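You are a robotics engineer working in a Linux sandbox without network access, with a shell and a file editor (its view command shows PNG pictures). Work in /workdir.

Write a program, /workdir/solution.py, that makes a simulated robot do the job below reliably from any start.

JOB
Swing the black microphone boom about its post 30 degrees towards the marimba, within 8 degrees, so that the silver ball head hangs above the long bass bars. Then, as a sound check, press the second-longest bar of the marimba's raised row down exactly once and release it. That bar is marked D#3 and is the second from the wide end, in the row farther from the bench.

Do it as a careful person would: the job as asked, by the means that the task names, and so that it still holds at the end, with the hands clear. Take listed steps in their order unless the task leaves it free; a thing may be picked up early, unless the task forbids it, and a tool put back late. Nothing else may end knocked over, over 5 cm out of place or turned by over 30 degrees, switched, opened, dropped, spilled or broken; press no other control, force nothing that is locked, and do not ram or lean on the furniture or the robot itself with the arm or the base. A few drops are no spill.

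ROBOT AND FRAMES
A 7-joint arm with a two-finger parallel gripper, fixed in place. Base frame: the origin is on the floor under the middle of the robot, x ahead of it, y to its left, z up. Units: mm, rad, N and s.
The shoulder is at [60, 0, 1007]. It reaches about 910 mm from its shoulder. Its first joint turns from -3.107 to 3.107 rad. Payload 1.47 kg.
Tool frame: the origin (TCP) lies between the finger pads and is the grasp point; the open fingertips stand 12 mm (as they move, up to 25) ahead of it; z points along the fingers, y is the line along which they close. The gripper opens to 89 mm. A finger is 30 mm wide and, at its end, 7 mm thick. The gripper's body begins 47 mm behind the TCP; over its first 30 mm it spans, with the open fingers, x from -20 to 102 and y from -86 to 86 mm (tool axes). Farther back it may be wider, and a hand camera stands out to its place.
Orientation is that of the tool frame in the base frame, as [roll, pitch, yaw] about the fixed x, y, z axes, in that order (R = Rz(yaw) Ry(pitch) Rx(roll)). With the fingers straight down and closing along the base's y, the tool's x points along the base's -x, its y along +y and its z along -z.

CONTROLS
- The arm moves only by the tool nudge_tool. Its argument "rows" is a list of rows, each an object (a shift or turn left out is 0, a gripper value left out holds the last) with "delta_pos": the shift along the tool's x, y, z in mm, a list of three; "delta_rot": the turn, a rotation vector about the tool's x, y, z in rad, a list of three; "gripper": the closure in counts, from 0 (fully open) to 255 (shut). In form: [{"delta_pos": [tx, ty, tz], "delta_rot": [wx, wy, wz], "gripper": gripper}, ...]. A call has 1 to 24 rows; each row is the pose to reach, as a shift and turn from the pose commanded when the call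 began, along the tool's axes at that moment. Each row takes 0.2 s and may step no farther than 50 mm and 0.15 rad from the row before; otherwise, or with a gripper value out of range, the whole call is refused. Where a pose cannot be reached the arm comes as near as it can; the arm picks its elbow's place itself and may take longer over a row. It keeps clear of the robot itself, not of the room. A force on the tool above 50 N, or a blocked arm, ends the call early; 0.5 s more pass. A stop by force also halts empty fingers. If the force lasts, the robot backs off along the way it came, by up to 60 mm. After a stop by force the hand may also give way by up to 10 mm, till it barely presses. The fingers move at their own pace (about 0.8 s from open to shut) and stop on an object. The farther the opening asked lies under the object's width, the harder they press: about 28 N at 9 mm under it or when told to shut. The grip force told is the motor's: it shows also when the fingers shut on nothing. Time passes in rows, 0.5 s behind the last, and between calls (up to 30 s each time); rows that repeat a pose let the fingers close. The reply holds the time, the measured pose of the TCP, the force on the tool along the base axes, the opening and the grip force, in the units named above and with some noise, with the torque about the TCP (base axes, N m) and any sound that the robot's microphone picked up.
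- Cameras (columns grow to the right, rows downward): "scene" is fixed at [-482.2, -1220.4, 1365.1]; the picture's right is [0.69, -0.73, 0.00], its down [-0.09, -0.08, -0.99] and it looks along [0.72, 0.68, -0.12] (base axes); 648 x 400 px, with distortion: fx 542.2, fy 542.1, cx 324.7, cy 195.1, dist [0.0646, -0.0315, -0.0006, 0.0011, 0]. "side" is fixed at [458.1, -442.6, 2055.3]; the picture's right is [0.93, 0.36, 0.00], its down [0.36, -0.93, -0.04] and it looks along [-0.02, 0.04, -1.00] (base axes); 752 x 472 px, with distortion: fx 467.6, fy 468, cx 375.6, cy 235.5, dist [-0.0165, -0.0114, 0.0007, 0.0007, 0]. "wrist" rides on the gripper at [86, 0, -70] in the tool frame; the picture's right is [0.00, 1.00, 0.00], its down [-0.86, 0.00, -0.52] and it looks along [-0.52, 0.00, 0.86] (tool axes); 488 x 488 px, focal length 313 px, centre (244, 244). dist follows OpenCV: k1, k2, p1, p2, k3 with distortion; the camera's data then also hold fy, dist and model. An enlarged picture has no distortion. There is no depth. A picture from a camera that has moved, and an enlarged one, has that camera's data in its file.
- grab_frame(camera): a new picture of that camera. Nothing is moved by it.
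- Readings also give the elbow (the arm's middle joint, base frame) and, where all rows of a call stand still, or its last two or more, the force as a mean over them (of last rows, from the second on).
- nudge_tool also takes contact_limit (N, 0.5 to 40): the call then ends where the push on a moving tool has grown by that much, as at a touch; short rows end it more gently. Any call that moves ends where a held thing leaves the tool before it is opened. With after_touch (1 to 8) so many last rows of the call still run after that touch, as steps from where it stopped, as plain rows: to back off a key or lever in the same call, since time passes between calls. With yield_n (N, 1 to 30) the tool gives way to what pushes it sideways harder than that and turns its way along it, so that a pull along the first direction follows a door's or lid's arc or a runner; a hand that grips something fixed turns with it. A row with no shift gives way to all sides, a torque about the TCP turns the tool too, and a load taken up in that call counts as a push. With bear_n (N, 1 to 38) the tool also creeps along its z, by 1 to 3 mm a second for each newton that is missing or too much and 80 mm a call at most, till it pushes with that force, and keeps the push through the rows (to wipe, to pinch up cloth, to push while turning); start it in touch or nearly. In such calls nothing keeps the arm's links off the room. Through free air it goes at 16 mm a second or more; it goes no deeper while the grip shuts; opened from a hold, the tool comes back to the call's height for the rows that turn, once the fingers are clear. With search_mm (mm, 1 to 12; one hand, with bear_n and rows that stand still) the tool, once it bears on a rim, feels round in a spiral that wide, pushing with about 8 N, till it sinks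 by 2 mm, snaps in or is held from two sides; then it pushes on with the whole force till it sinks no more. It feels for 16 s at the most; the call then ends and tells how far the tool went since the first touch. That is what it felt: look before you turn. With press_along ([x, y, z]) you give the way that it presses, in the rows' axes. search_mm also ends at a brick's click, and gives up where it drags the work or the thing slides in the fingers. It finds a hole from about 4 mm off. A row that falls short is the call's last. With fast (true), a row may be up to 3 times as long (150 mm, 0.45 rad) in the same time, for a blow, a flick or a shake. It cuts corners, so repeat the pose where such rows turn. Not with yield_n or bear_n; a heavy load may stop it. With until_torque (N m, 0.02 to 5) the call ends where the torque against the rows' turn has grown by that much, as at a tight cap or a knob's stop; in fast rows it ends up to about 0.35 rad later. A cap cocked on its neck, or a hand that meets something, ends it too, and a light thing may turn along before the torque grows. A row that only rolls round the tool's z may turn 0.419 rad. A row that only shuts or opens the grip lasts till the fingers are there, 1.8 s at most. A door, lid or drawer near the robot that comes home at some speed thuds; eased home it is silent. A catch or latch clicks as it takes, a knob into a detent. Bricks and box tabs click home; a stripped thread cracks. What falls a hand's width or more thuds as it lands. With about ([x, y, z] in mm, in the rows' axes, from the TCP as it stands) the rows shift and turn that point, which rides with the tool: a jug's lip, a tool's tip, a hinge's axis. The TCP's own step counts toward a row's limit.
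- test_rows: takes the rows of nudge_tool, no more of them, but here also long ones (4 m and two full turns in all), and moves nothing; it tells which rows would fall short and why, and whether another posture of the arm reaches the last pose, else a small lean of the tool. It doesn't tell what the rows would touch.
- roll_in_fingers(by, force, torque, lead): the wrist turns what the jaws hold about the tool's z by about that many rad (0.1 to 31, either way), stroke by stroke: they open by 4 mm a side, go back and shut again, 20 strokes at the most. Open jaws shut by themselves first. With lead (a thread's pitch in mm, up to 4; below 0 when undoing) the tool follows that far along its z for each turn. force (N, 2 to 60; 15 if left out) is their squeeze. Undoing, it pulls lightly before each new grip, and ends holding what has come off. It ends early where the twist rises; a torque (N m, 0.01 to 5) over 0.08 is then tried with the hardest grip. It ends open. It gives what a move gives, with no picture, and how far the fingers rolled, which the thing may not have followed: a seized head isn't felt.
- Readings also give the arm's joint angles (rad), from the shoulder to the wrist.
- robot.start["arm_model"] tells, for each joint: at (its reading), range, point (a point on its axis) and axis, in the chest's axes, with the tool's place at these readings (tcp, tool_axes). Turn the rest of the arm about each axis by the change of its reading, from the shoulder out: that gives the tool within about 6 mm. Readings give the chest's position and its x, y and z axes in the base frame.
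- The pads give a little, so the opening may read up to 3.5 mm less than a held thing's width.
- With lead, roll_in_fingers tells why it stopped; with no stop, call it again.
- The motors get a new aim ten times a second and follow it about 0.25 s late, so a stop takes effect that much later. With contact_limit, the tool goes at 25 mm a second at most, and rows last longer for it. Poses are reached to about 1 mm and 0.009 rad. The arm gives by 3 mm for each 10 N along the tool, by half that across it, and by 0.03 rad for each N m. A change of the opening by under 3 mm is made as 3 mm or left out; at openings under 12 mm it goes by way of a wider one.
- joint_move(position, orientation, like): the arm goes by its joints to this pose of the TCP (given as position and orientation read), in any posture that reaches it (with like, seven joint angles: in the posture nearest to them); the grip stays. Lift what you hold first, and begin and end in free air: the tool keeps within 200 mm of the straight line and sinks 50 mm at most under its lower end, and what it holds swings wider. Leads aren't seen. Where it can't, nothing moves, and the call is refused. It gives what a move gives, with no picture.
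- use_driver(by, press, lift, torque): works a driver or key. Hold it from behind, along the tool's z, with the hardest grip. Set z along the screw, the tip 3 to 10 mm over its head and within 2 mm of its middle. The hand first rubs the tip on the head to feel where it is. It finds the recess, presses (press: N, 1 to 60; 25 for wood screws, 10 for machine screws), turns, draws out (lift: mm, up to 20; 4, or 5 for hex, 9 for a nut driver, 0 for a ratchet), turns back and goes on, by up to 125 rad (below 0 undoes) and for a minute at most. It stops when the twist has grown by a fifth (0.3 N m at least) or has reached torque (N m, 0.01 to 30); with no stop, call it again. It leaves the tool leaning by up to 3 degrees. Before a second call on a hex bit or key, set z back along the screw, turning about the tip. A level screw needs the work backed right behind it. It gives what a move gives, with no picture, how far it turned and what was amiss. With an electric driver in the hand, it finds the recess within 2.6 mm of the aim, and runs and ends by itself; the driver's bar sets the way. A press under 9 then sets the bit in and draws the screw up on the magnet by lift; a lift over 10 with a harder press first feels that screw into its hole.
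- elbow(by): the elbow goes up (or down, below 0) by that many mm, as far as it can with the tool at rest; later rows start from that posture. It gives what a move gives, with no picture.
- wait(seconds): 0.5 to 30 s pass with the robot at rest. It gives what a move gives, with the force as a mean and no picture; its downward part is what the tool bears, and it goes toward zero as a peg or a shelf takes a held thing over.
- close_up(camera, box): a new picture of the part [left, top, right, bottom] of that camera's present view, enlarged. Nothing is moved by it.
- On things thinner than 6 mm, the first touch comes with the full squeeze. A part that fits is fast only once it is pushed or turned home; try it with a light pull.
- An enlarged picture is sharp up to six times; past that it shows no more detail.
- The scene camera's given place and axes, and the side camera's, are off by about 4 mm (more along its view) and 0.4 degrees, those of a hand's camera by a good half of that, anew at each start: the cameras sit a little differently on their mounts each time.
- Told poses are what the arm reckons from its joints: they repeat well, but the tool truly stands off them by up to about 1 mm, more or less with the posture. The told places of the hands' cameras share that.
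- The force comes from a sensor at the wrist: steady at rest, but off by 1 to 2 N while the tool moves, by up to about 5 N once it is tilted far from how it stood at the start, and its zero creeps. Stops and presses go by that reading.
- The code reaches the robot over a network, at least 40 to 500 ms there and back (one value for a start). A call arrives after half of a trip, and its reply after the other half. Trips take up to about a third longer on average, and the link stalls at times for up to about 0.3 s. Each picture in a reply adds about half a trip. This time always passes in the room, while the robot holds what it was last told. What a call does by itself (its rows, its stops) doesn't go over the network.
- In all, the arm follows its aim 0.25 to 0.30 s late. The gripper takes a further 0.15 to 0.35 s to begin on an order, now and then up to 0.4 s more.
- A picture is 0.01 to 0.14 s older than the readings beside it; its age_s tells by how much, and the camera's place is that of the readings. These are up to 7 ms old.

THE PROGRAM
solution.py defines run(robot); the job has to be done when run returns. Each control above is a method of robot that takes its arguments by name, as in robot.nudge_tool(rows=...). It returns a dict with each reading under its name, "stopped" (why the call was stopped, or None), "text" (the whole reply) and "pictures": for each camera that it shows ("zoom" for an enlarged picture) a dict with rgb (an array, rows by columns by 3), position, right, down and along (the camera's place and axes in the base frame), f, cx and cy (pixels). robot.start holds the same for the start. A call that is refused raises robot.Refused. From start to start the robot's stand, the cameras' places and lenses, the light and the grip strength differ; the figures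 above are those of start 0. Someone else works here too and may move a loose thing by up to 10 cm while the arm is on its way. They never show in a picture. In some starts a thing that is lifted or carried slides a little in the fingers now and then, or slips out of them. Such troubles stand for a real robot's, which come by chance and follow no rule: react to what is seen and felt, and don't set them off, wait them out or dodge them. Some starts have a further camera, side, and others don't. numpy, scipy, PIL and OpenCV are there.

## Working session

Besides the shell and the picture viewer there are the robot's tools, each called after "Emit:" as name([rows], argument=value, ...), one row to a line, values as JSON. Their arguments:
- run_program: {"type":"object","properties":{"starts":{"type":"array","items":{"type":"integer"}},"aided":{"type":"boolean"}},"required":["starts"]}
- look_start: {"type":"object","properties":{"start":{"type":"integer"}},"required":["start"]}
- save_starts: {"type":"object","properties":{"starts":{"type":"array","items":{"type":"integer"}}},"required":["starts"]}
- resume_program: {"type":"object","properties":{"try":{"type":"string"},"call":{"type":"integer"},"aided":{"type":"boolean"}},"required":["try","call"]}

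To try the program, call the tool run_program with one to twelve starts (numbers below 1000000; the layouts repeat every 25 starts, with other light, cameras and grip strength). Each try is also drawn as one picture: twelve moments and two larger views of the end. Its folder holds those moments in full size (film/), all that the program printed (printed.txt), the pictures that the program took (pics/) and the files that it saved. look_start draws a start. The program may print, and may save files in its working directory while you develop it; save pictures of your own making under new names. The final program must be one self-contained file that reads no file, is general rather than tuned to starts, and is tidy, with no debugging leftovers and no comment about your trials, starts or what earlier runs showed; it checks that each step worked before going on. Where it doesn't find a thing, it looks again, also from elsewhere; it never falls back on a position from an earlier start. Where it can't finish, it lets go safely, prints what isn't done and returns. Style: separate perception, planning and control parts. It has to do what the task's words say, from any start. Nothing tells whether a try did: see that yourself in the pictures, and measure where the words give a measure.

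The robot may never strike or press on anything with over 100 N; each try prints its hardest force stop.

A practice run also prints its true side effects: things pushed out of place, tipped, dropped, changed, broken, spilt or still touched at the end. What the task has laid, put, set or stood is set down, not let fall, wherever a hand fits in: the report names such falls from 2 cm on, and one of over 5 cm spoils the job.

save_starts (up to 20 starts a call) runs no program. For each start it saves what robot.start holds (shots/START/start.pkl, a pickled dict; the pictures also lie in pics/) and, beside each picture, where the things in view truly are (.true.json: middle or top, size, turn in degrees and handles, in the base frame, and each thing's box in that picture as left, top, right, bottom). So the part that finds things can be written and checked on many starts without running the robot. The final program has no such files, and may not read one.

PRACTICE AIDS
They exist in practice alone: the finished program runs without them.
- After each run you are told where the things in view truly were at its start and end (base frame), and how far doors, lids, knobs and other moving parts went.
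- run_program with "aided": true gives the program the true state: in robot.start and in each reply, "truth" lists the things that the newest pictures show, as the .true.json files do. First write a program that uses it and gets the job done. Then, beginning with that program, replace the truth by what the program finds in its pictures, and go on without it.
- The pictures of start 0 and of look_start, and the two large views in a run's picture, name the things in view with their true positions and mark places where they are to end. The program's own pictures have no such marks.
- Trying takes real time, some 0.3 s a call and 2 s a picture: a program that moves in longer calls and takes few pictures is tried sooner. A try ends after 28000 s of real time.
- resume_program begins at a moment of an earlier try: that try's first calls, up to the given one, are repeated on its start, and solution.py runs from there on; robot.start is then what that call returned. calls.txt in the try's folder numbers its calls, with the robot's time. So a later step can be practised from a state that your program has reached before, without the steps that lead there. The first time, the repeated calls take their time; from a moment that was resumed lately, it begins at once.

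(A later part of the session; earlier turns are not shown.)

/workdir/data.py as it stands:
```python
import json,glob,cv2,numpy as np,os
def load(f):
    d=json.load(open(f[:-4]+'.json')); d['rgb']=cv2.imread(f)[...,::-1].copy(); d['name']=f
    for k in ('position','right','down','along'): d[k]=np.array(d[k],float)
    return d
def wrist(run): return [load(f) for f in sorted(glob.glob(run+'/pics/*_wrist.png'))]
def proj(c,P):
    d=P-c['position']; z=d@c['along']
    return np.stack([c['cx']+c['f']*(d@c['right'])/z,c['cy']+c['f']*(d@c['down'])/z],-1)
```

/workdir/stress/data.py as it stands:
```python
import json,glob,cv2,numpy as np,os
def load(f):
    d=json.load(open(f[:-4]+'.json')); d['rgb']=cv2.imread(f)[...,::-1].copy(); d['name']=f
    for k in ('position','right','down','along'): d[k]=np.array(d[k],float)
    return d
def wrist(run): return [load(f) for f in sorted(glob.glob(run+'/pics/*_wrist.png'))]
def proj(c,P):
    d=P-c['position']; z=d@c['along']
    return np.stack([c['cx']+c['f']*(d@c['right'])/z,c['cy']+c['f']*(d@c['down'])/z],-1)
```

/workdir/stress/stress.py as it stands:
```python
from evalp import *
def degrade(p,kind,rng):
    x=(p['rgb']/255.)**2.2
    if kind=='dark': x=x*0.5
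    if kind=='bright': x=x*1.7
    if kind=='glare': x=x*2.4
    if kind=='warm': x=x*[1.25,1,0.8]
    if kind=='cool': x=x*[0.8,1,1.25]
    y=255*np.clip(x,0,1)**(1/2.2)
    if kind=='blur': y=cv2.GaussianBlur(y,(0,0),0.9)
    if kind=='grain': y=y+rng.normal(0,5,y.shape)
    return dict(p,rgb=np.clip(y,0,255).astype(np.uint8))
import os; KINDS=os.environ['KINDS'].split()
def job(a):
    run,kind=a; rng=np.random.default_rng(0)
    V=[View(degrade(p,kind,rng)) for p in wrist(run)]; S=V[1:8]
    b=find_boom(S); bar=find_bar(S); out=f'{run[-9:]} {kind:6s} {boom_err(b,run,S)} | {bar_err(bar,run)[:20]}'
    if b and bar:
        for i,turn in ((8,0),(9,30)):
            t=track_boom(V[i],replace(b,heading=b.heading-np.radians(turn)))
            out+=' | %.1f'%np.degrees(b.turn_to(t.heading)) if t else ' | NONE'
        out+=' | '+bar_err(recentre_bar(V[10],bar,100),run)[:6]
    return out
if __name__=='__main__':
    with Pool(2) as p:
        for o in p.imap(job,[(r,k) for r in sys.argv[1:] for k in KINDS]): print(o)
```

```bash
cd /workdir; cp parts/main.py solution.py; cd stress; time KINDS="warm cool dark" OMP_NUM_THREADS=1 python stress.py ../runs/013_start10{00,01,02,04,07,08,10} ../runs/010_start{103,226,237} ../runs/009_start306; cd ..; ls runs; awk 'length>120' solution.py | wc -l; python -m pyflakes solution.py 2>&1 | head
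```

```text
start1000 warm   [-5.4 -1.2 -3.4] -0.10deg sup 576 r 0.39 n>100 2 | [ 3.4  2.3 -5. ] L37 | -0.0 | -30.0 | [ 0.4 
start1000 cool   [-5.4 -1.2 -3.3] -0.10deg sup 580 r 0.39 n>100 2 | [ 4.   2.6 -7. ] L37 | -0.0 | -29.9 | [-0.5 
start1000 dark   [-5.5 -1.  -3.1] -0.12deg sup 571 r 0.38 n>100 2 | [ 3.9  3.  -5. ] L38 | -0.0 | -29.9 | [-0.6 
start1001 warm   [-1.4  1.8 -2.5] -0.00deg sup 536 r 0.28 n>100 3 | [-4.6 -1.8 -4. ] L37 | -0.2 | -30.0 | [-3.1 
start1001 cool   [-1.5  1.6 -2.7] 0.02deg sup 596 r 0.31 n>100 3 | [-4.6 -1.8 -6. ] L37 | -0.2 | -29.9 | [-3.1 
start1001 dark   [-1.7  1.6 -2.9] 0.02deg sup 557 r 0.29 n>100 3 | [-4.5 -1.4 -6. ] L38 | -0.2 | -30.0 | [-3.  
start1002 warm   [ 0.3 -1.8 -1. ] -0.04deg sup 516 r 0.41 n>100 2 | [ 1.5  7.1 -1. ] L37 | -0.0 | -30.2 | [ 1.  
start1002 cool   [-0.  -2.  -0.9] -0.03deg sup 527 r 0.42 n>100 2 | [ 0.6  5.4 -1. ] L37 | -0.0 | -30.0 | [ 0.1 
start1002 dark   [ 0.1 -1.7 -0.4] -0.07deg sup 521 r 0.42 n>100 2 | [ 0.3  7.  -1. ] L37 | -0.0 | -30.0 | [-0.2 
start1004 warm   [5.1 2.8 4.5] 0.09deg sup 624 r 0.34 n>100 3 | [-4.9  0.7  2. ] L37 | 0.4 | -30.2 | [-3.4 
start1004 cool   [4.8 2.6 4.2] 0.11deg sup 629 r 0.34 n>100 3 | [-4.7  2.2  1. ] L37 | 0.4 | -30.2 | [-3.7 
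start1004 dark   [5.2 2.9 4.8] 0.09deg sup 623 r 0.34 n>100 3 | [-3.1  1.5  1. ] L37 | 0.4 | -30.2 | [-3.6 
start1007 warm   [10.4  4.4 11.8] -0.38deg sup 536 r 0.29 n>100 3 | [-9.4  6.  11. ] L37 | 0.6 | -30.3 | [-4.9 
start1007 cool   [10.3  4.1 11.2] -0.31deg sup 558 r 0.31 n>100 3 | [-9.3  4.3 11. ] L37 | 0.4 | -30.3 | [-5.3 
start1007 dark   [ 8.7  3.5 10.5] -0.25deg sup 559 r 0.30 n>100 3 | [-9.3  4.4 11. ] L37 | 0.4 | -30.3 | [-3.3 
start1008 warm   [0.2 1.7 3.2] -0.15deg sup 443 r 0.29 n>100 2 | [-2.6  2.6  2. ] L38 | 0.1 | -30.3 | [-2.6 
start1008 cool   [0.2 1.6 2.4] -0.15deg sup 488 r 0.32 n>100 2 | [-2.5  2.4  2. ] L38 | 0.1 | -30.2 | [-2.5 
start1008 dark   [-1.6  1.1  1.7] -0.10deg sup 470 r 0.31 n>100 2 | [-3.   3.9  2. ] L38 | -0.0 | -30.2 | [-1.5 
start1010 warm   [5.5 6.5 3.8] -0.37deg sup 618 r 0.33 n>100 3 | [-6.5  1.3  3. ] L37 | 0.1 | -29.9 | [-5.  
start1010 cool   [5.1 6.3 3.7] -0.35deg sup 621 r 0.34 n>100 3 | [-8.2  2.   4. ] L37 | 0.1 | -29.9 | [-4.7 
start1010 dark   [5.6 6.8 4.4] -0.41deg sup 615 r 0.33 n>100 3 | [-7.2  2.6  4. ] L37 | 0.1 | -29.7 | [-3.7 
_start103 warm   [ 4.   0.5 -0.1] 0.06deg sup 497 r 0.34 n>100 2 | [-5.1  5.8  0. ] L38 | -0.2 | -29.9 | [-3.6 
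_start103 cool   [ 3.7  0.4 -0.6] 0.09deg sup 526 r 0.35 n>100 2 | [-5.8  6.9 -2. ] L38 | -0.2 | -29.9 | [-4.3 
_start103 dark   [ 3.9  0.4 -0.4] 0.08deg sup 508 r 0.34 n>100 2 | [-6.2  6.1  2. ] L38 | -0.2 | -29.9 | [-4.2 
_start226 warm   [-8.8 -2.5 -9. ] -0.10deg sup 691 r 0.36 n>100 3 | [  9.6  -0.8 -23. ]  | -0.3 | -30.2 | [  2.1
_start226 cool   [-9.  -2.7 -9.1] -0.08deg sup 695 r 0.36 n>100 3 | [  9.9  -0.6 -23. ]  | -0.3 | -30.2 | [  1.9
_start226 dark   [-8.9 -2.5 -9.1] -0.10deg sup 690 r 0.36 n>100 3 | [  9.4  -0.9 -23. ]  | -0.3 | -30.2 | [  1.9
_start237 warm   [ 0.8  3.3 -7.1] -0.02deg sup 670 r 0.37 n>100 3 | [-3.7  3.6 -6. ] L37 | -0.5 | -29.4 | [-6.2 
_start237 cool   [ 0.9  3.4 -7.1] -0.04deg sup 678 r 0.37 n>100 3 | [-5.4  2.2 -6. ] L37 | -0.5 | -29.3 | [-4.4 
_start237 dark   [ 0.5  3.3 -7. ] -0.03deg sup 669 r 0.37 n>100 3 | [-4.7  2.1 -6. ] L37 | -0.5 | -29.3 | [-5.2 
_start306 warm   [-5.1 -1.1 -4.8] -0.16deg sup 618 r 0.33 n>100 2 | [ 3.3  2.6 -6. ] L38 | -0.0 | -30.0 | [ 0.3 
_start306 cool   [-6.4 -1.3 -5.1] -0.13deg sup 633 r 0.34 n>100 2 | [ 2.8  1.7 -6. ] L38 | -0.0 | -30.0 | [-0.2 
_start306 dark   [-6.6 -1.4 -5.3] -0.13deg sup 624 r 0.34 n>100 2 | [ 4.1  2.9 -6. ] L38 | -0.0 | -30.0 | [-0.4 
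003_start0
004_start6
005_start0
005_start10
005_start12
005_start2
005_start4
005_start8
008_start10
008_start4
009_start300
009_start302
009_start306
009_start308
009_start310
010_start103
010_start109
010_start113
010_start116
010_start221
010_start226
010_start237
011_start104
011_start226
011_start237
011_start302
012_start0
012_start1
012_start2
013_start1000
013_start1001
013_start1002
013_start1003
013_start1004
013_start1005
013_start1006
013_start1007
013_start1008
013_start1009
013_start1010
013_start1011
014_start1005
015_start1005
015_start1006
015_start220
015_start223
015_start224
015_start227
015_start229
015_start238
016_start1006
016_start223
016_start227
0
python3.13: No module named pyflakes
real	1m59.238s
user	3m42.557s
sys	0m5.774s
```

Emit:
run_program(starts=[2012,2013,2014,2015,2016,2017,2018,2019,2020,2021,2022,2023])

```text
start 2012: the program ran to its end; ended at 106 s after 64 calls; force stops 0; side effects: none; picture: runs/017_start2012/film.png
truly, at the start (base frame, mm): microphone boom middle [332.0, -828.0, 1115.0], turned to 25.0 degrees (shut 0.0, open 100.0); bass d sharp bar middle [775.0, -196.0, 862.0], slid to -0.0 (shut 0.0, open 5.0); boom extension middle [420.0, -331.0, 1116.0], slid to -0.0 (shut 0.0, open 200.0); boom clutch middle [407.0, -408.0, 1116.0], turned to 0.0 degrees (shut 0.0, open 90.0); ball-head microphone middle [411.0, -160.0, 1095.0], turned to 40.0 degrees (shut 0.0, open 70.0); microphone wing nut middle [467.0, -195.0, 1116.0], turned to -0.0 degrees (shut 0.0, open 90.0)
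truly, at the end (base frame, mm): microphone boom middle [366.0, -844.0, 1115.0], turned to 54.8 degrees (shut 0.0, open 100.0); bass d sharp bar middle [775.0, -196.0, 862.0], slid to 0.0 (shut 0.0, open 5.0)
truly, parts that move: microphone boom turns from 0 (shut) to 100 (open) degrees: 25 at the start, 24.9 to 54.8 on the way, 54.8 at the end; bass d sharp bar slides from 0 (shut) to 5 (open) mm: -0 at the start, -0 to 5 on the way, 0 at the end; boom extension slides from 0 (shut) to 200 (open) mm: -0 at the start, -0 to -0 on the way, 0 at the end; boom clutch turns from 0 (shut) to 90 (open) degrees: 0 at the start, 0 to 0 on the way, 0 at the end; ball-head microphone turns from 0 (shut) to 70 (open) degrees: 40 at the start, 40 to 40 on the way, 40 at the end; microphone wing nut turns from 0 (shut) to 90 (open) degrees: -0 at the start, -0 to -0 on the way, -0 at the end; bass c bar slides from 0 (shut) to 5 (open) mm: 0 at the start, 0 to 0 on the way, 0 at the end; tuner power key slides from 0 (shut) to 2 (open) mm: -0 at the start, -0 to -0 on the way, -0 at the end
Done: the boom is swung by 29.7 degrees and D#3 was pressed once.

start 2013: the program ran to its end; ended at 113 s after 63 calls; force stops 0; side effects: none; picture: runs/017_start2013/film.png
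truly, at the start (base frame, mm): microphone boom middle [821.0, -421.0, 1115.0], turned to 25.0 degrees (shut 0.0, open 100.0); bass d sharp bar middle [687.0, 339.0, 862.0], slid to -0.0 (shut 0.0, open 5.0); ball-head microphone middle [403.0, 107.0, 1095.0], turned to 40.0 degrees (shut 0.0, open 70.0); microphone wing nut middle [468.0, 122.0, 1116.0], turned to -0.0 degrees (shut 0.0, open 90.0); boom extension middle [531.0, -8.0, 1116.0], slid to -0.0 (shut 0.0, open 200.0); boom clutch middle [576.0, -71.0, 1116.0], turned to 0.0 degrees (shut 0.0, open 90.0)
truly, at the end (base frame, mm): microphone boom middle [857.0, -408.0, 1115.0], turned to 55.3 degrees (shut 0.0, open 100.0); bass d sharp bar middle [687.0, 339.0, 862.0], slid to -0.0 (shut 0.0, open 5.0); boom clutch middle [821.0, 18.0, 1116.0], turned to 0.0 degrees (shut 0.0, open 90.0)
truly, parts that move: microphone boom turns from 0 (shut) to 100 (open) degrees: 25 at the start, 25 to 55.3 on the way, 55.3 at the end; bass d sharp bar slides from 0 (shut) to 5 (open) mm: -0 at the start, -0 to 5 on the way, -0 at the end; ball-head microphone turns from 0 (shut) to 70 (open) degrees: 40 at the start, 40 to 40 on the way, 40 at the end; microphone wing nut turns from 0 (shut) to 90 (open) degrees: -0 at the start, -0 to -0 on the way, -0 at the end; boom extension slides from 0 (shut) to 200 (open) mm: -0 at the start, -0 to -0 on the way, 0 at the end; boom clutch turns from 0 (shut) to 90 (open) degrees: 0 at the start, 0 to 0 on the way, 0 at the end; bass c bar slides from 0 (shut) to 5 (open) mm: 0 at the start, 0 to 0 on the way, 0 at the end; tuner power key slides from 0 (shut) to 2 (open) mm: -0 at the start, -0 to -0 on the way, -0 at the end
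Done: the boom is swung by 30.3 degrees and D#3 was pressed once.

start 2014: the program ran to its end; ended at 97 s after 66 calls; force stops 0; side effects: none; picture: runs/017_start2014/film.png
truly, at the start (base frame, mm): microphone boom middle [232.0, -778.0, 1115.0], turned to 25.0 degrees (shut 0.0, open 100.0); bass d sharp bar middle [675.0, -146.0, 862.0], slid to -0.0 (shut 0.0, open 5.0); boom clutch middle [307.0, -358.0, 1116.0], turned to 0.0 degrees (shut 0.0, open 90.0); boom extension middle [320.0, -281.0, 1116.0], slid to -0.0 (shut 0.0, open 200.0); ball-head microphone middle [311.0, -110.0, 1095.0], turned to 40.0 degrees (shut 0.0, open 70.0)
truly, at the end (base frame, mm): microphone boom middle [266.0, -794.0, 1115.0], turned to 54.4 degrees (shut 0.0, open 100.0); bass d sharp bar middle [675.0, -146.0, 862.0], slid to 0.0 (shut 0.0, open 5.0); boom clutch middle [537.0, -464.0, 1116.0], turned to 0.0 degrees (shut 0.0, open 90.0); boom extension middle [587.0, -404.0, 1116.0], slid to 0.0 (shut 0.0, open 200.0)
truly, parts that move: microphone boom turns from 0 (shut) to 100 (open) degrees: 25 at the start, 24.9 to 54.4 on the way, 54.4 at the end; bass d sharp bar slides from 0 (shut) to 5 (open) mm: -0 at the start, -0 to 5 on the way, 0 at the end; boom clutch turns from 0 (shut) to 90 (open) degrees: 0 at the start, 0 to 0 on the way, 0 at the end; boom extension slides from 0 (shut) to 200 (open) mm: -0 at the start, -0 to -0 on the way, 0 at the end; ball-head microphone turns from 0 (shut) to 70 (open) degrees: 40 at the start, 40 to 40 on the way, 40 at the end; microphone wing nut turns from 0 (shut) to 90 (open) degrees: -0 at the start, -0 to -0 on the way, -0 at the end; bass c bar slides from 0 (shut) to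 5 (open) mm: 0 at the start, 0 to 0 on the way, 0 at the end; tuner power key slides from 0 (shut) to 2 (open) mm: -0 at the start, -0 to -0 on the way, -0 at the end
Done: the boom is swung by 29.6 degrees and D#3 was pressed once.

start 2015: the program ran to its end; ended at 111 s after 65 calls; force stops 0; side effects: none; picture: runs/017_start2015/film.png
truly, at the start (base frame, mm): microphone boom middle [332.0, -828.0, 1115.0], turned to 25.0 degrees (shut 0.0, open 100.0); bass d sharp bar middle [775.0, -196.0, 862.0], slid to -0.0 (shut 0.0, open 5.0); boom extension middle [420.0, -331.0, 1116.0], slid to -0.0 (shut 0.0, open 200.0); boom clutch middle [407.0, -408.0, 1116.0], turned to 0.0 degrees (shut 0.0, open 90.0); ball-head microphone middle [411.0, -160.0, 1095.0], turned to 40.0 degrees (shut 0.0, open 70.0); microphone wing nut middle [467.0, -195.0, 1116.0], turned to -0.0 degrees (shut 0.0, open 90.0)
truly, at the end (base frame, mm): microphone boom middle [366.0, -844.0, 1115.0], turned to 54.6 degrees (shut 0.0, open 100.0); bass d sharp bar middle [775.0, -196.0, 862.0], slid to -0.0 (shut 0.0, open 5.0); boom clutch middle [639.0, -515.0, 1116.0], turned to 0.0 degrees (shut 0.0, open 90.0)
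truly, parts that move: microphone boom turns from 0 (shut) to 100 (open) degrees: 25 at the start, 24.9 to 54.6 on the way, 54.6 at the end; bass d sharp bar slides from 0 (shut) to 5 (open) mm: -0 at the start, -0 to 5 on the way, -0 at the end; boom extension slides from 0 (shut) to 200 (open) mm: -0 at the start, -0 to -0 on the way, 0 at the end; boom clutch turns from 0 (shut) to 90 (open) degrees: 0 at the start, 0 to 0 on the way, 0 at the end; ball-head microphone turns from 0 (shut) to 70 (open) degrees: 40 at the start, 40 to 40 on the way, 40 at the end; microphone wing nut turns from 0 (shut) to 90 (open) degrees: -0 at the start, -0 to -0 on the way, -0 at the end; bass c bar slides from 0 (shut) to 5 (open) mm: 0 at the start, 0 to 0 on the way, 0 at the end; tuner power key slides from 0 (shut) to 2 (open) mm: -0 at the start, -0 to -0 on the way, -0 at the end
Done: the boom is swung by 29.7 degrees and D#3 was pressed once.

start 2016: the program ran to its end; ended at 103 s after 62 calls; force stops 0; side effects: none; picture: runs/017_start2016/film.png
truly, at the start (base frame, mm): microphone boom middle [821.0, -421.0, 1115.0], turned to 25.0 degrees (shut 0.0, open 100.0); bass d sharp bar middle [687.0, 339.0, 862.0], slid to -0.0 (shut 0.0, open 5.0); ball-head microphone middle [403.0, 107.0, 1095.0], turned to 40.0 degrees (shut 0.0, open 70.0); microphone wing nut middle [468.0, 122.0, 1116.0], turned to -0.0 degrees (shut 0.0, open 90.0); boom extension middle [531.0, -8.0, 1116.0], slid to -0.0 (shut 0.0, open 200.0); boom clutch middle [576.0, -71.0, 1116.0], turned to 0.0 degrees (shut 0.0, open 90.0)
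truly, at the end (base frame, mm): microphone boom middle [857.0, -408.0, 1115.0], turned to 55.2 degrees (shut 0.0, open 100.0); bass d sharp bar middle [687.0, 339.0, 862.0], slid to -0.0 (shut 0.0, open 5.0); boom clutch middle [821.0, 18.0, 1116.0], turned to 0.0 degrees (shut 0.0, open 90.0)
truly, parts that move: microphone boom turns from 0 (shut) to 100 (open) degrees: 25 at the start, 25 to 55.2 on the way, 55.2 at the end; bass d sharp bar slides from 0 (shut) to 5 (open) mm: -0 at the start, -0 to 5 on the way, -0 at the end; ball-head microphone turns from 0 (shut) to 70 (open) degrees: 40 at the start, 40 to 40 on the way, 40 at the end; microphone wing nut turns from 0 (shut) to 90 (open) degrees: -0 at the start, -0 to -0 on the way, 0 at the end; boom extension slides from 0 (shut) to 200 (open) mm: -0 at the start, -0 to -0 on the way, 0 at the end; boom clutch turns from 0 (shut) to 90 (open) degrees: 0 at the start, 0 to 0 on the way, 0 at the end; bass c bar slides from 0 (shut) to 5 (open) mm: 0 at the start, 0 to 0 on the way, 0 at the end; tuner pitch dial turns from -45 (shut) to 45 (open) degrees: 45 at the start, 45 to 45 on the way, 45 at the end
Done: the boom is swung by 30.2 degrees and D#3 was pressed once.

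start 2017: the program ran to its end; ended at 112 s after 67 calls; force stops 0; side effects: none; picture: runs/017_start2017/film.png
truly, at the start (base frame, mm): microphone boom middle [283.0, -828.0, 1115.0], turned to 25.0 degrees (shut 0.0, open 100.0); bass d sharp bar middle [725.0, -196.0, 862.0], slid to -0.0 (shut 0.0, open 5.0); ball-head microphone middle [361.0, -160.0, 1095.0], turned to 40.0 degrees (shut 0.0, open 70.0); microphone wing nut middle [417.0, -195.0, 1116.0], turned to -0.0 degrees (shut 0.0, open 90.0); boom extension middle [370.0, -331.0, 1116.0], slid to -0.0 (shut 0.0, open 200.0); boom clutch middle [357.0, -408.0, 1116.0], turned to 0.0 degrees (shut 0.0, open 90.0)
truly, at the end (base frame, mm): microphone boom middle [317.0, -844.0, 1115.0], turned to 55.2 degrees (shut 0.0, open 100.0); bass d sharp bar middle [725.0, -196.0, 862.0], slid to -0.0 (shut 0.0, open 5.0); boom clutch middle [593.0, -518.0, 1116.0], turned to 0.0 degrees (shut 0.0, open 90.0); boom extension middle [643.0, -459.0, 1116.0], slid to 0.0 (shut 0.0, open 200.0)
truly, parts that move: microphone boom turns from 0 (shut) to 100 (open) degrees: 25 at the start, 25 to 55.2 on the way, 55.2 at the end; bass d sharp bar slides from 0 (shut) to 5 (open) mm: -0 at the start, -0 to 5 on the way, -0 at the end; ball-head microphone turns from 0 (shut) to 70 (open) degrees: 40 at the start, 40 to 40 on the way, 40 at the end; microphone wing nut turns from 0 (shut) to 90 (open) degrees: -0 at the start, -0 to -0 on the way, -0 at the end; boom extension slides from 0 (shut) to 200 (open) mm: -0 at the start, -0 to -0 on the way, 0 at the end; boom clutch turns from 0 (shut) to 90 (open) degrees: 0 at the start, 0 to 0 on the way, 0 at the end; bass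 c bar slides from 0 (shut) to 5 (open) mm: 0 at the start, 0 to 0 on the way, 0 at the end; tuner power key slides from 0 (shut) to 2 (open) mm: -0 at the start, -0 to -0 on the way, -0 at the end
Done: the boom is swung by 30.2 degrees and D#3 was pressed once.

start 2018: the program ran to its end; ended at 110 s after 67 calls; force stops 0; side effects: none; picture: runs/017_start2018/film.png
truly, at the start (base frame, mm): microphone boom middle [282.0, -778.0, 1115.0], turned to 25.0 degrees (shut 0.0, open 100.0); bass d sharp bar middle [725.0, -146.0, 862.0], slid to -0.0 (shut 0.0, open 5.0); boom clutch middle [357.0, -358.0, 1116.0], turned to 0.0 degrees (shut 0.0, open 90.0); boom extension middle [370.0, -281.0, 1116.0], slid to -0.0 (shut 0.0, open 200.0); ball-head microphone middle [361.0, -110.0, 1095.0], turned to 40.0 degrees (shut 0.0, open 70.0); microphone wing nut middle [417.0, -145.0, 1116.0], turned to -0.0 degrees (shut 0.0, open 90.0)
truly, at the end (base frame, mm): microphone boom middle [317.0, -795.0, 1115.0], turned to 55.4 degrees (shut 0.0, open 100.0); bass d sharp bar middle [725.0, -146.0, 862.0], slid to -0.0 (shut 0.0, open 5.0); boom clutch middle [594.0, -469.0, 1116.0], turned to 0.0 degrees (shut 0.0, open 90.0); boom extension middle [644.0, -410.0, 1116.0], slid to 0.0 (shut 0.0, open 200.0)
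truly, parts that move: microphone boom turns from 0 (shut) to 100 (open) degrees: 25 at the start, 25 to 55.4 on the way, 55.4 at the end; bass d sharp bar slides from 0 (shut) to 5 (open) mm: -0 at the start, -0 to 5 on the way, -0 at the end; boom clutch turns from 0 (shut) to 90 (open) degrees: 0 at the start, 0 to 0 on the way, 0 at the end; boom extension slides from 0 (shut) to 200 (open) mm: -0 at the start, -0 to -0 on the way, 0 at the end; ball-head microphone turns from 0 (shut) to 70 (open) degrees: 40 at the start, 40 to 40 on the way, 40 at the end; microphone wing nut turns from 0 (shut) to 90 (open) degrees: -0 at the start, -0 to -0 on the way, -0 at the end; bass c bar slides from 0 (shut) to 5 (open) mm: 0 at the start, 0 to 0 on the way, 0 at the end; bass d bar slides from 0 (shut) to 5 (open) mm: -0 at the start, -0 to -0 on the way, -0 at the end
Done: the boom is swung by 30.3 degrees and D#3 was pressed once.

start 2019: the program ran to its end; ended at 111 s after 66 calls; force stops 0; side effects: none; picture: runs/017_start2019/film.png
truly, at the start (base frame, mm): microphone boom middle [821.0, -421.0, 1115.0], turned to 25.0 degrees (shut 0.0, open 100.0); bass d sharp bar middle [687.0, 339.0, 862.0], slid to -0.0 (shut 0.0, open 5.0); ball-head microphone middle [403.0, 107.0, 1095.0], turned to 40.0 degrees (shut 0.0, open 70.0); boom extension middle [531.0, -8.0, 1116.0], slid to -0.0 (shut 0.0, open 200.0); microphone wing nut middle [468.0, 122.0, 1116.0], turned to -0.0 degrees (shut 0.0, open 90.0); boom clutch middle [576.0, -71.0, 1116.0], turned to 0.0 degrees (shut 0.0, open 90.0)
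truly, at the end (base frame, mm): microphone boom middle [856.0, -408.0, 1115.0], turned to 55.0 degrees (shut 0.0, open 100.0); bass d sharp bar middle [687.0, 339.0, 862.0], slid to -0.0 (shut 0.0, open 5.0); boom clutch middle [819.0, 17.0, 1116.0], turned to -0.0 degrees (shut 0.0, open 90.0)
truly, parts that move: microphone boom turns from 0 (shut) to 100 (open) degrees: 25 at the start, 25 to 55 on the way, 55 at the end; bass d sharp bar slides from 0 (shut) to 5 (open) mm: -0 at the start, -0 to 5 on the way, -0 at the end; ball-head microphone turns from 0 (shut) to 70 (open) degrees: 40 at the start, 40 to 40 on the way, 40 at the end; boom extension slides from 0 (shut) to 200 (open) mm: -0 at the start, -0 to -0 on the way, 0 at the end; microphone wing nut turns from 0 (shut) to 90 (open) degrees: -0 at the start, -0 to -0 on the way, -0 at the end; boom clutch turns from 0 (shut) to 90 (open) degrees: 0 at the start, 0 to 0 on the way, -0 at the end; bass c bar slides from 0 (shut) to 5 (open) mm: 0 at the start, 0 to 0 on the way, 0 at the end; tuner power key slides from 0 (shut) to 2 (open) mm: -0 at the start, -0 to -0 on the way, -0 at the end
Done: the boom is swung by 30.0 degrees and D#3 was pressed once.

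start 2020: the program ran to its end; ended at 106 s after 66 calls; force stops 0; side effects: none; picture: runs/017_start2020/film.png
truly, at the start (base frame, mm): microphone boom middle [282.0, -828.0, 1115.0], turned to 25.0 degrees (shut 0.0, open 100.0); bass d sharp bar middle [725.0, -196.0, 862.0], slid to -0.0 (shut 0.0, open 5.0); boom extension middle [370.0, -331.0, 1116.0], slid to -0.0 (shut 0.0, open 200.0); boom clutch middle [357.0, -408.0, 1116.0], turned to 0.0 degrees (shut 0.0, open 90.0); ball-head microphone middle [361.0, -160.0, 1095.0], turned to 40.0 degrees (shut 0.0, open 70.0); microphone wing nut middle [417.0, -195.0, 1116.0], turned to -0.0 degrees (shut 0.0, open 90.0)
truly, at the end (base frame, mm): microphone boom middle [317.0, -845.0, 1115.0], turned to 55.3 degrees (shut 0.0, open 100.0); bass d sharp bar middle [725.0, -196.0, 862.0], slid to 0.0 (shut 0.0, open 5.0); boom clutch middle [593.0, -519.0, 1116.0], turned to 0.0 degrees (shut 0.0, open 90.0); boom extension middle [643.0, -460.0, 1116.0], slid to 0.0 (shut 0.0, open 200.0)
truly, parts that move: microphone boom turns from 0 (shut) to 100 (open) degrees: 25 at the start, 25 to 55.3 on the way, 55.3 at the end; bass d sharp bar slides from 0 (shut) to 5 (open) mm: -0 at the start, -0 to 5 on the way, 0 at the end; boom extension slides from 0 (shut) to 200 (open) mm: -0 at the start, -0 to -0 on the way, 0 at the end; boom clutch turns from 0 (shut) to 90 (open) degrees: 0 at the start, 0 to 0 on the way, 0 at the end; ball-head microphone turns from 0 (shut) to 70 (open) degrees: 40 at the start, 40 to 40 on the way, 40 at the end; microphone wing nut turns from 0 (shut) to 90 (open) degrees: -0 at the start, -0 to -0 on the way, -0 at the end; bass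 c bar slides from 0 (shut) to 5 (open) mm: 0 at the start, 0 to 0 on the way, 0 at the end; tuner power key slides from 0 (shut) to 2 (open) mm: -0 at the start, -0 to -0 on the way, -0 at the end
Done: the boom is swung by 30.2 degrees and D#3 was pressed once.

start 2021: the program ran to its end; ended at 100 s after 61 calls; force stops 0; side effects: none; picture: runs/017_start2021/film.png
truly, at the start (base frame, mm): microphone boom middle [821.0, -421.0, 1115.0], turned to 25.0 degrees (shut 0.0, open 100.0); bass d sharp bar middle [687.0, 339.0, 862.0], slid to -0.0 (shut 0.0, open 5.0); ball-head microphone middle [403.0, 107.0, 1095.0], turned to 40.0 degrees (shut 0.0, open 70.0); microphone wing nut middle [468.0, 122.0, 1116.0], turned to -0.0 degrees (shut 0.0, open 90.0); boom extension middle [531.0, -8.0, 1116.0], slid to -0.0 (shut 0.0, open 200.0); boom clutch middle [576.0, -71.0, 1116.0], turned to 0.0 degrees (shut 0.0, open 90.0)
truly, at the end (base frame, mm): microphone boom middle [857.0, -408.0, 1115.0], turned to 55.5 degrees (shut 0.0, open 100.0); bass d sharp bar middle [687.0, 339.0, 862.0], slid to -0.0 (shut 0.0, open 5.0); boom clutch middle [824.0, 18.0, 1116.0], turned to 0.0 degrees (shut 0.0, open 90.0)
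truly, parts that move: microphone boom turns from 0 (shut) to 100 (open) degrees: 25 at the start, 25 to 55.5 on the way, 55.5 at the end; bass d sharp bar slides from 0 (shut) to 5 (open) mm: -0 at the start, -0 to 5 on the way, -0 at the end; ball-head microphone turns from 0 (shut) to 70 (open) degrees: 40 at the start, 40 to 40 on the way, 40 at the end; microphone wing nut turns from 0 (shut) to 90 (open) degrees: -0 at the start, -0 to -0 on the way, 0 at the end; boom extension slides from 0 (shut) to 200 (open) mm: -0 at the start, -0 to -0 on the way, 0 at the end; boom clutch turns from 0 (shut) to 90 (open) degrees: 0 at the start, 0 to 0 on the way, 0 at the end; bass c bar slides from 0 (shut) to 5 (open) mm: 0 at the start, 0 to 0 on the way, 0 at the end; tuner power key slides from 0 (shut) to 2 (open) mm: -0 at the start, -0 to -0 on the way, -0 at the end
Done: the boom is swung by 30.5 degrees and D#3 was pressed once.

start 2022: the program ran to its end; ended at 108 s after 65 calls; force stops 0; side effects: none; picture: runs/017_start2022/film.png
truly, at the start (base frame, mm): microphone boom middle [282.0, -828.0, 1115.0], turned to 25.0 degrees (shut 0.0, open 100.0); bass d sharp bar middle [725.0, -196.0, 862.0], slid to -0.0 (shut 0.0, open 5.0); boom clutch middle [357.0, -408.0, 1116.0], turned to 0.0 degrees (shut 0.0, open 90.0); boom extension middle [370.0, -331.0, 1116.0], slid to -0.0 (shut 0.0, open 200.0)
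truly, at the end (base frame, mm): microphone boom middle [316.0, -844.0, 1115.0], turned to 54.9 degrees (shut 0.0, open 100.0); bass d sharp bar middle [725.0, -196.0, 862.0], slid to -0.0 (shut 0.0, open 5.0); boom clutch middle [590.0, -516.0, 1116.0], turned to 0.0 degrees (shut 0.0, open 90.0); boom extension middle [640.0, -457.0, 1116.0], slid to 0.0 (shut 0.0, open 200.0)
truly, parts that move: microphone boom turns from 0 (shut) to 100 (open) degrees: 25 at the start, 24.9 to 54.9 on the way, 54.9 at the end; bass d sharp bar slides from 0 (shut) to 5 (open) mm: -0 at the start, -0 to 5 on the way, -0 at the end; boom clutch turns from 0 (shut) to 90 (open) degrees: 0 at the start, 0 to 0 on the way, 0 at the end; boom extension slides from 0 (shut) to 200 (open) mm: -0 at the start, -0 to -0 on the way, 0 at the end; microphone wing nut turns from 0 (shut) to 90 (open) degrees: -0 at the start, -0 to -0 on the way, -0 at the end; ball-head microphone turns from 0 (shut) to 70 (open) degrees: 40 at the start, 40 to 40 on the way, 40 at the end; bass c bar slides from 0 (shut) to 5 (open) mm: 0 at the start, 0 to 0 on the way, 0 at the end; bass d bar slides from 0 (shut) to 5 (open) mm: -0 at the start, -0 to -0 on the way, -0 at the end
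Done: the boom is swung by 29.7 degrees and D#3 was pressed once.

start 2023: the program ran to its end; ended at 97 s after 61 calls; force stops 0; side effects: none; picture: runs/017_start2023/film.png
truly, at the start (base frame, mm): microphone boom middle [821.0, -421.0, 1115.0], turned to 25.0 degrees (shut 0.0, open 100.0); bass d sharp bar middle [687.0, 339.0, 862.0], slid to -0.0 (shut 0.0, open 5.0); ball-head microphone middle [403.0, 107.0, 1095.0], turned to 40.0 degrees (shut 0.0, open 70.0); microphone wing nut middle [468.0, 122.0, 1116.0], turned to -0.0 degrees (shut 0.0, open 90.0); boom extension middle [531.0, -8.0, 1116.0], slid to -0.0 (shut 0.0, open 200.0); boom clutch middle [576.0, -71.0, 1116.0], turned to 0.0 degrees (shut 0.0, open 90.0)
truly, at the end (base frame, mm): microphone boom middle [856.0, -408.0, 1115.0], turned to 55.0 degrees (shut 0.0, open 100.0); bass d sharp bar middle [687.0, 339.0, 862.0], slid to -0.0 (shut 0.0, open 5.0); boom clutch middle [819.0, 17.0, 1116.0], turned to 0.0 degrees (shut 0.0, open 90.0)
truly, parts that move: microphone boom turns from 0 (shut) to 100 (open) degrees: 25 at the start, 25 to 55.1 on the way, 55 at the end; bass d sharp bar slides from 0 (shut) to 5 (open) mm: -0 at the start, -0 to 5 on the way, -0 at the end; ball-head microphone turns from 0 (shut) to 70 (open) degrees: 40 at the start, 40 to 40 on the way, 40 at the end; microphone wing nut turns from 0 (shut) to 90 (open) degrees: -0 at the start, -0 to -0 on the way, -0 at the end; boom extension slides from 0 (shut) to 200 (open) mm: -0 at the start, -0 to -0 on the way, 0 at the end; boom clutch turns from 0 (shut) to 90 (open) degrees: 0 at the start, 0 to 0 on the way, 0 at the end; bass c bar slides from 0 (shut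) to 5 (open) mm: 0 at the start, 0 to 0 on the way, 0 at the end; tuner power key slides from 0 (shut) to 2 (open) mm: -0 at the start, -0 to -0 on the way, -0 at the end
Done: the boom is swung by 30.2 degrees and D#3 was pressed once.
```

View /workdir/runs/017_start2014/film.png

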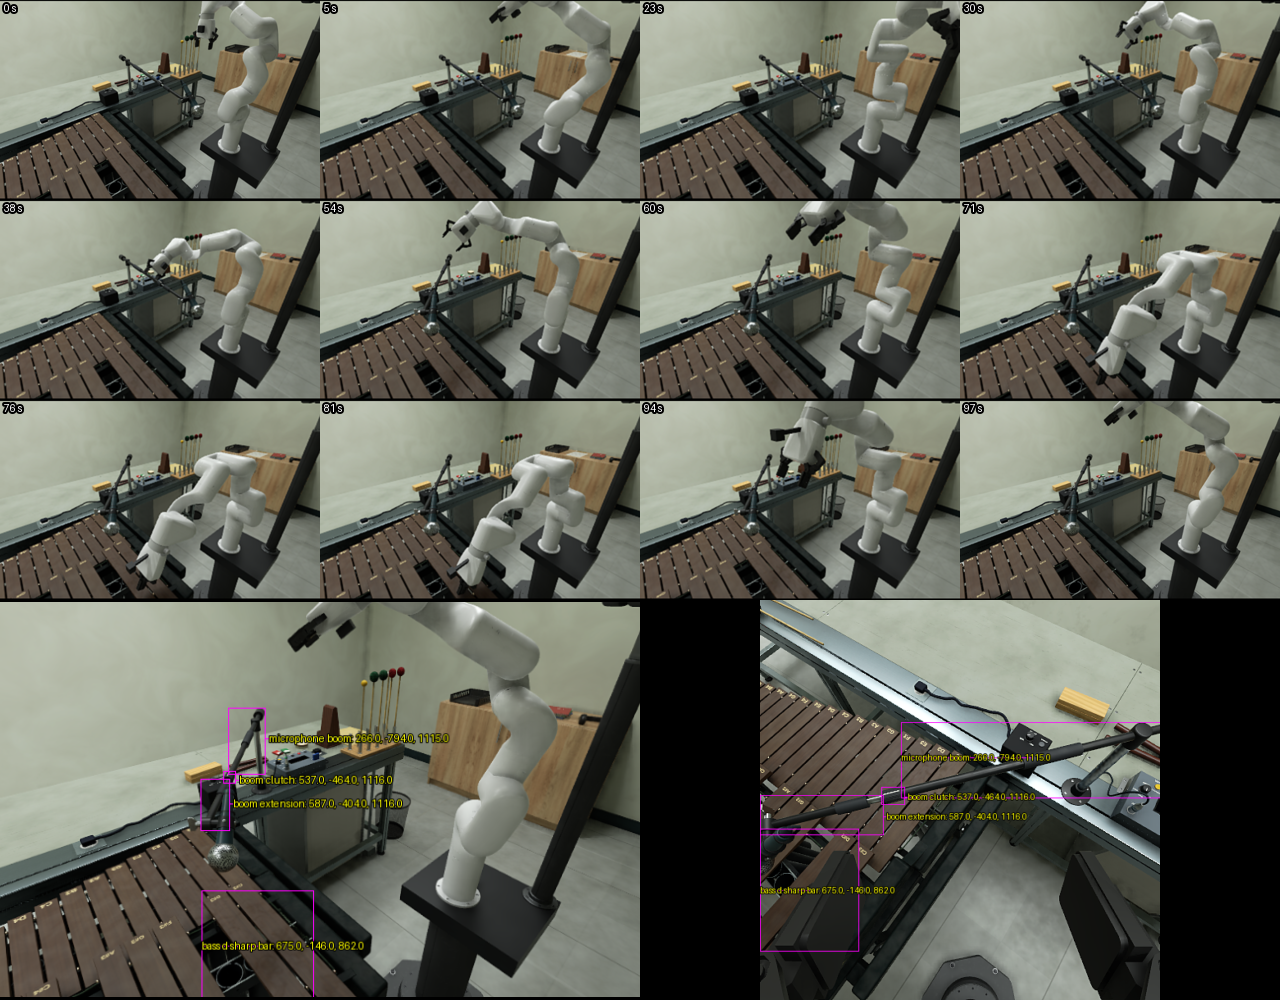

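```bash
cd /workdir; cat runs/017_start2014/calls.txt | cut -c1-220 | tail -45; ls runs/017_start2014; OMP_NUM_THREADS=1 python evalp.py full runs/017_* | cut -c1-200
```

```text
22 30.6 s grab_frame
23 32.3 s nudge_tool
24 37.7 s nudge_tool
25 39.6 s nudge_tool
26 48.0 s nudge_tool
27 50.8 s nudge_tool
28 52.4 s nudge_tool
29 54.0 s nudge_tool
30 56.1 s joint_move
31 56.2 s grab_frame
32 58.4 s joint_move
33 59.6 s joint_move
34 62.2 s nudge_tool
35 62.3 s grab_frame
36 62.5 s test_rows
37 65.1 s nudge_tool
38 66.9 s nudge_tool
39 69.8 s nudge_tool
40 70.6 s nudge_tool
41 71.4 s nudge_tool
42 72.3 s nudge_tool
43 73.1 s nudge_tool
44 74.0 s nudge_tool
45 74.8 s nudge_tool
46 75.6 s nudge_tool
47 76.5 s nudge_tool
48 77.3 s nudge_tool
49 78.2 s nudge_tool
50 79.0 s nudge_tool
51 79.8 s nudge_tool
52 80.6 s nudge_tool
53 81.5 s nudge_tool
54 82.3 s nudge_tool
55 83.1 s nudge_tool
56 84.0 s nudge_tool
57 84.8 s nudge_tool
58 85.6 s nudge_tool
59 86.4 s nudge_tool
60 88.3 s nudge_tool
61 90.1 s nudge_tool
62 91.5 s nudge_tool
63 93.5 s nudge_tool
64 94.8 s joint_move
65 96.9 s joint_move
66 97.0 s grab_frame
calls.txt
film
film.png
pics
printed.txt
solution.py
017_start2012  boom [0.4 3.3 0.6] 0.00deg sup 614 r 0.34 n>100 2 | bar [-5.2  0.5  1. ] L374 p59.0 | 0.1 s160 r0.36 | -29.7 s269 r0.29 | -29.7 s266 r0.29 | rec [-3.7 
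017_start2013  boom [-3.6 -2.2 -1.7] 0.05deg sup 623 r 0.33 n>100 3 | bar [-1.   1.9  0. ] L376 p59.0 | 0.1 s116 r0.26 | -30.3 s266 r0.29 | -30.3 s268 r0.29 | rec [0.5 1
017_start2014  boom [5.5 2.8 2.1] 0.08deg sup 484 r 0.39 n>100 2 | bar [-6.5  4.4  5. ] L374 p58.0 | 0.1 s115 r0.26 | -29.6 s275 r0.31 | -29.6 s279 r0.31 | rec [-4.5 
017_start2015  boom [ 1.9  3.7 -0.1] -0.09deg sup 620 r 0.34 n>100 2 | bar [-4.7  3.4  1. ] L374 p60.0 | -0.2 s174 r0.38 | -29.6 s273 r0.30 | -29.7 s287 r0.31 | rec [-5.2 
017_start2016  boom [ 1.9 -1.5  1.9] 0.02deg sup 636 r 0.34 n>100 3 | bar [0.2 7.1 0. ] L378 p60.0 | 0.1 s155 r0.34 | -30.0 s278 r0.30 | -30.2 s289 r0.32 | rec [-0.3 
017_start2017  boom [-3.5 -1.7 -2. ] -0.08deg sup 536 r 0.35 n>100 2 | bar [ 4.5  2.6 -6. ] L382 p60.0 | 0.1 s164 r0.36 | -30.2 s287 r0.31 | -30.2 s286 r0.31 | rec [ 0.  
017_start2018  boom [ 4.1 -3.9  3.9] 0.26deg sup 500 r 0.34 n>100 2 | bar [-3.8  9.7  5. ] L374 p58.0 | -0.2 s118 r0.26 | -30.3 s232 r0.26 | -30.3 s234 r0.26 | rec [-1.8 
017_start2019  boom [2.  3.9 3.3] -0.20deg sup 641 r 0.35 n>100 3 | bar [-10.7  -1.7  10. ] L368 p58.0 | 0.1 s179 r0.40 | -30.0 s274 r0.30 | -30.0 s282 r0.31 | rec [-4.2 
017_start2020  boom [-2.5 -4.1 -0.1] 0.19deg sup 510 r 0.33 n>100 2 | bar [ 2.4  7.8 -1. ] L378 p59.0 | -0.0 s155 r0.35 | -30.2 s271 r0.30 | -30.2 s277 r0.30 | rec [-0.1 
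017_start2021  boom [-3.5 -1.3  0.3] -0.03deg sup 663 r 0.35 n>100 3 | bar [ 2.4  2.6 -4. ] L380 p59.0 | 0.1 s155 r0.35 | -30.5 s278 r0.30 | -30.5 s284 r0.31 | rec [-0.1 
017_start2022  boom [-0.8  0.6 -0.8] -0.07deg sup 477 r 0.31 n>100 2 | bar [-2.1  5.8 -1. ] L384 p59.0 | -0.0 s151 r0.34 | -29.7 s266 r0.29 | -29.7 s272 r0.30 | rec [-2.6 
017_start2023  boom [0.3 2.9 1.5] -0.09deg sup 607 r 0.33 n>100 3 | bar [  1.6   0.3 -10. ] L378 p61.0 | 0.4 s148 r0.33 | -30.2 s237 r0.26 | -30.2 s246 r0.27 | rec [  0.1
```

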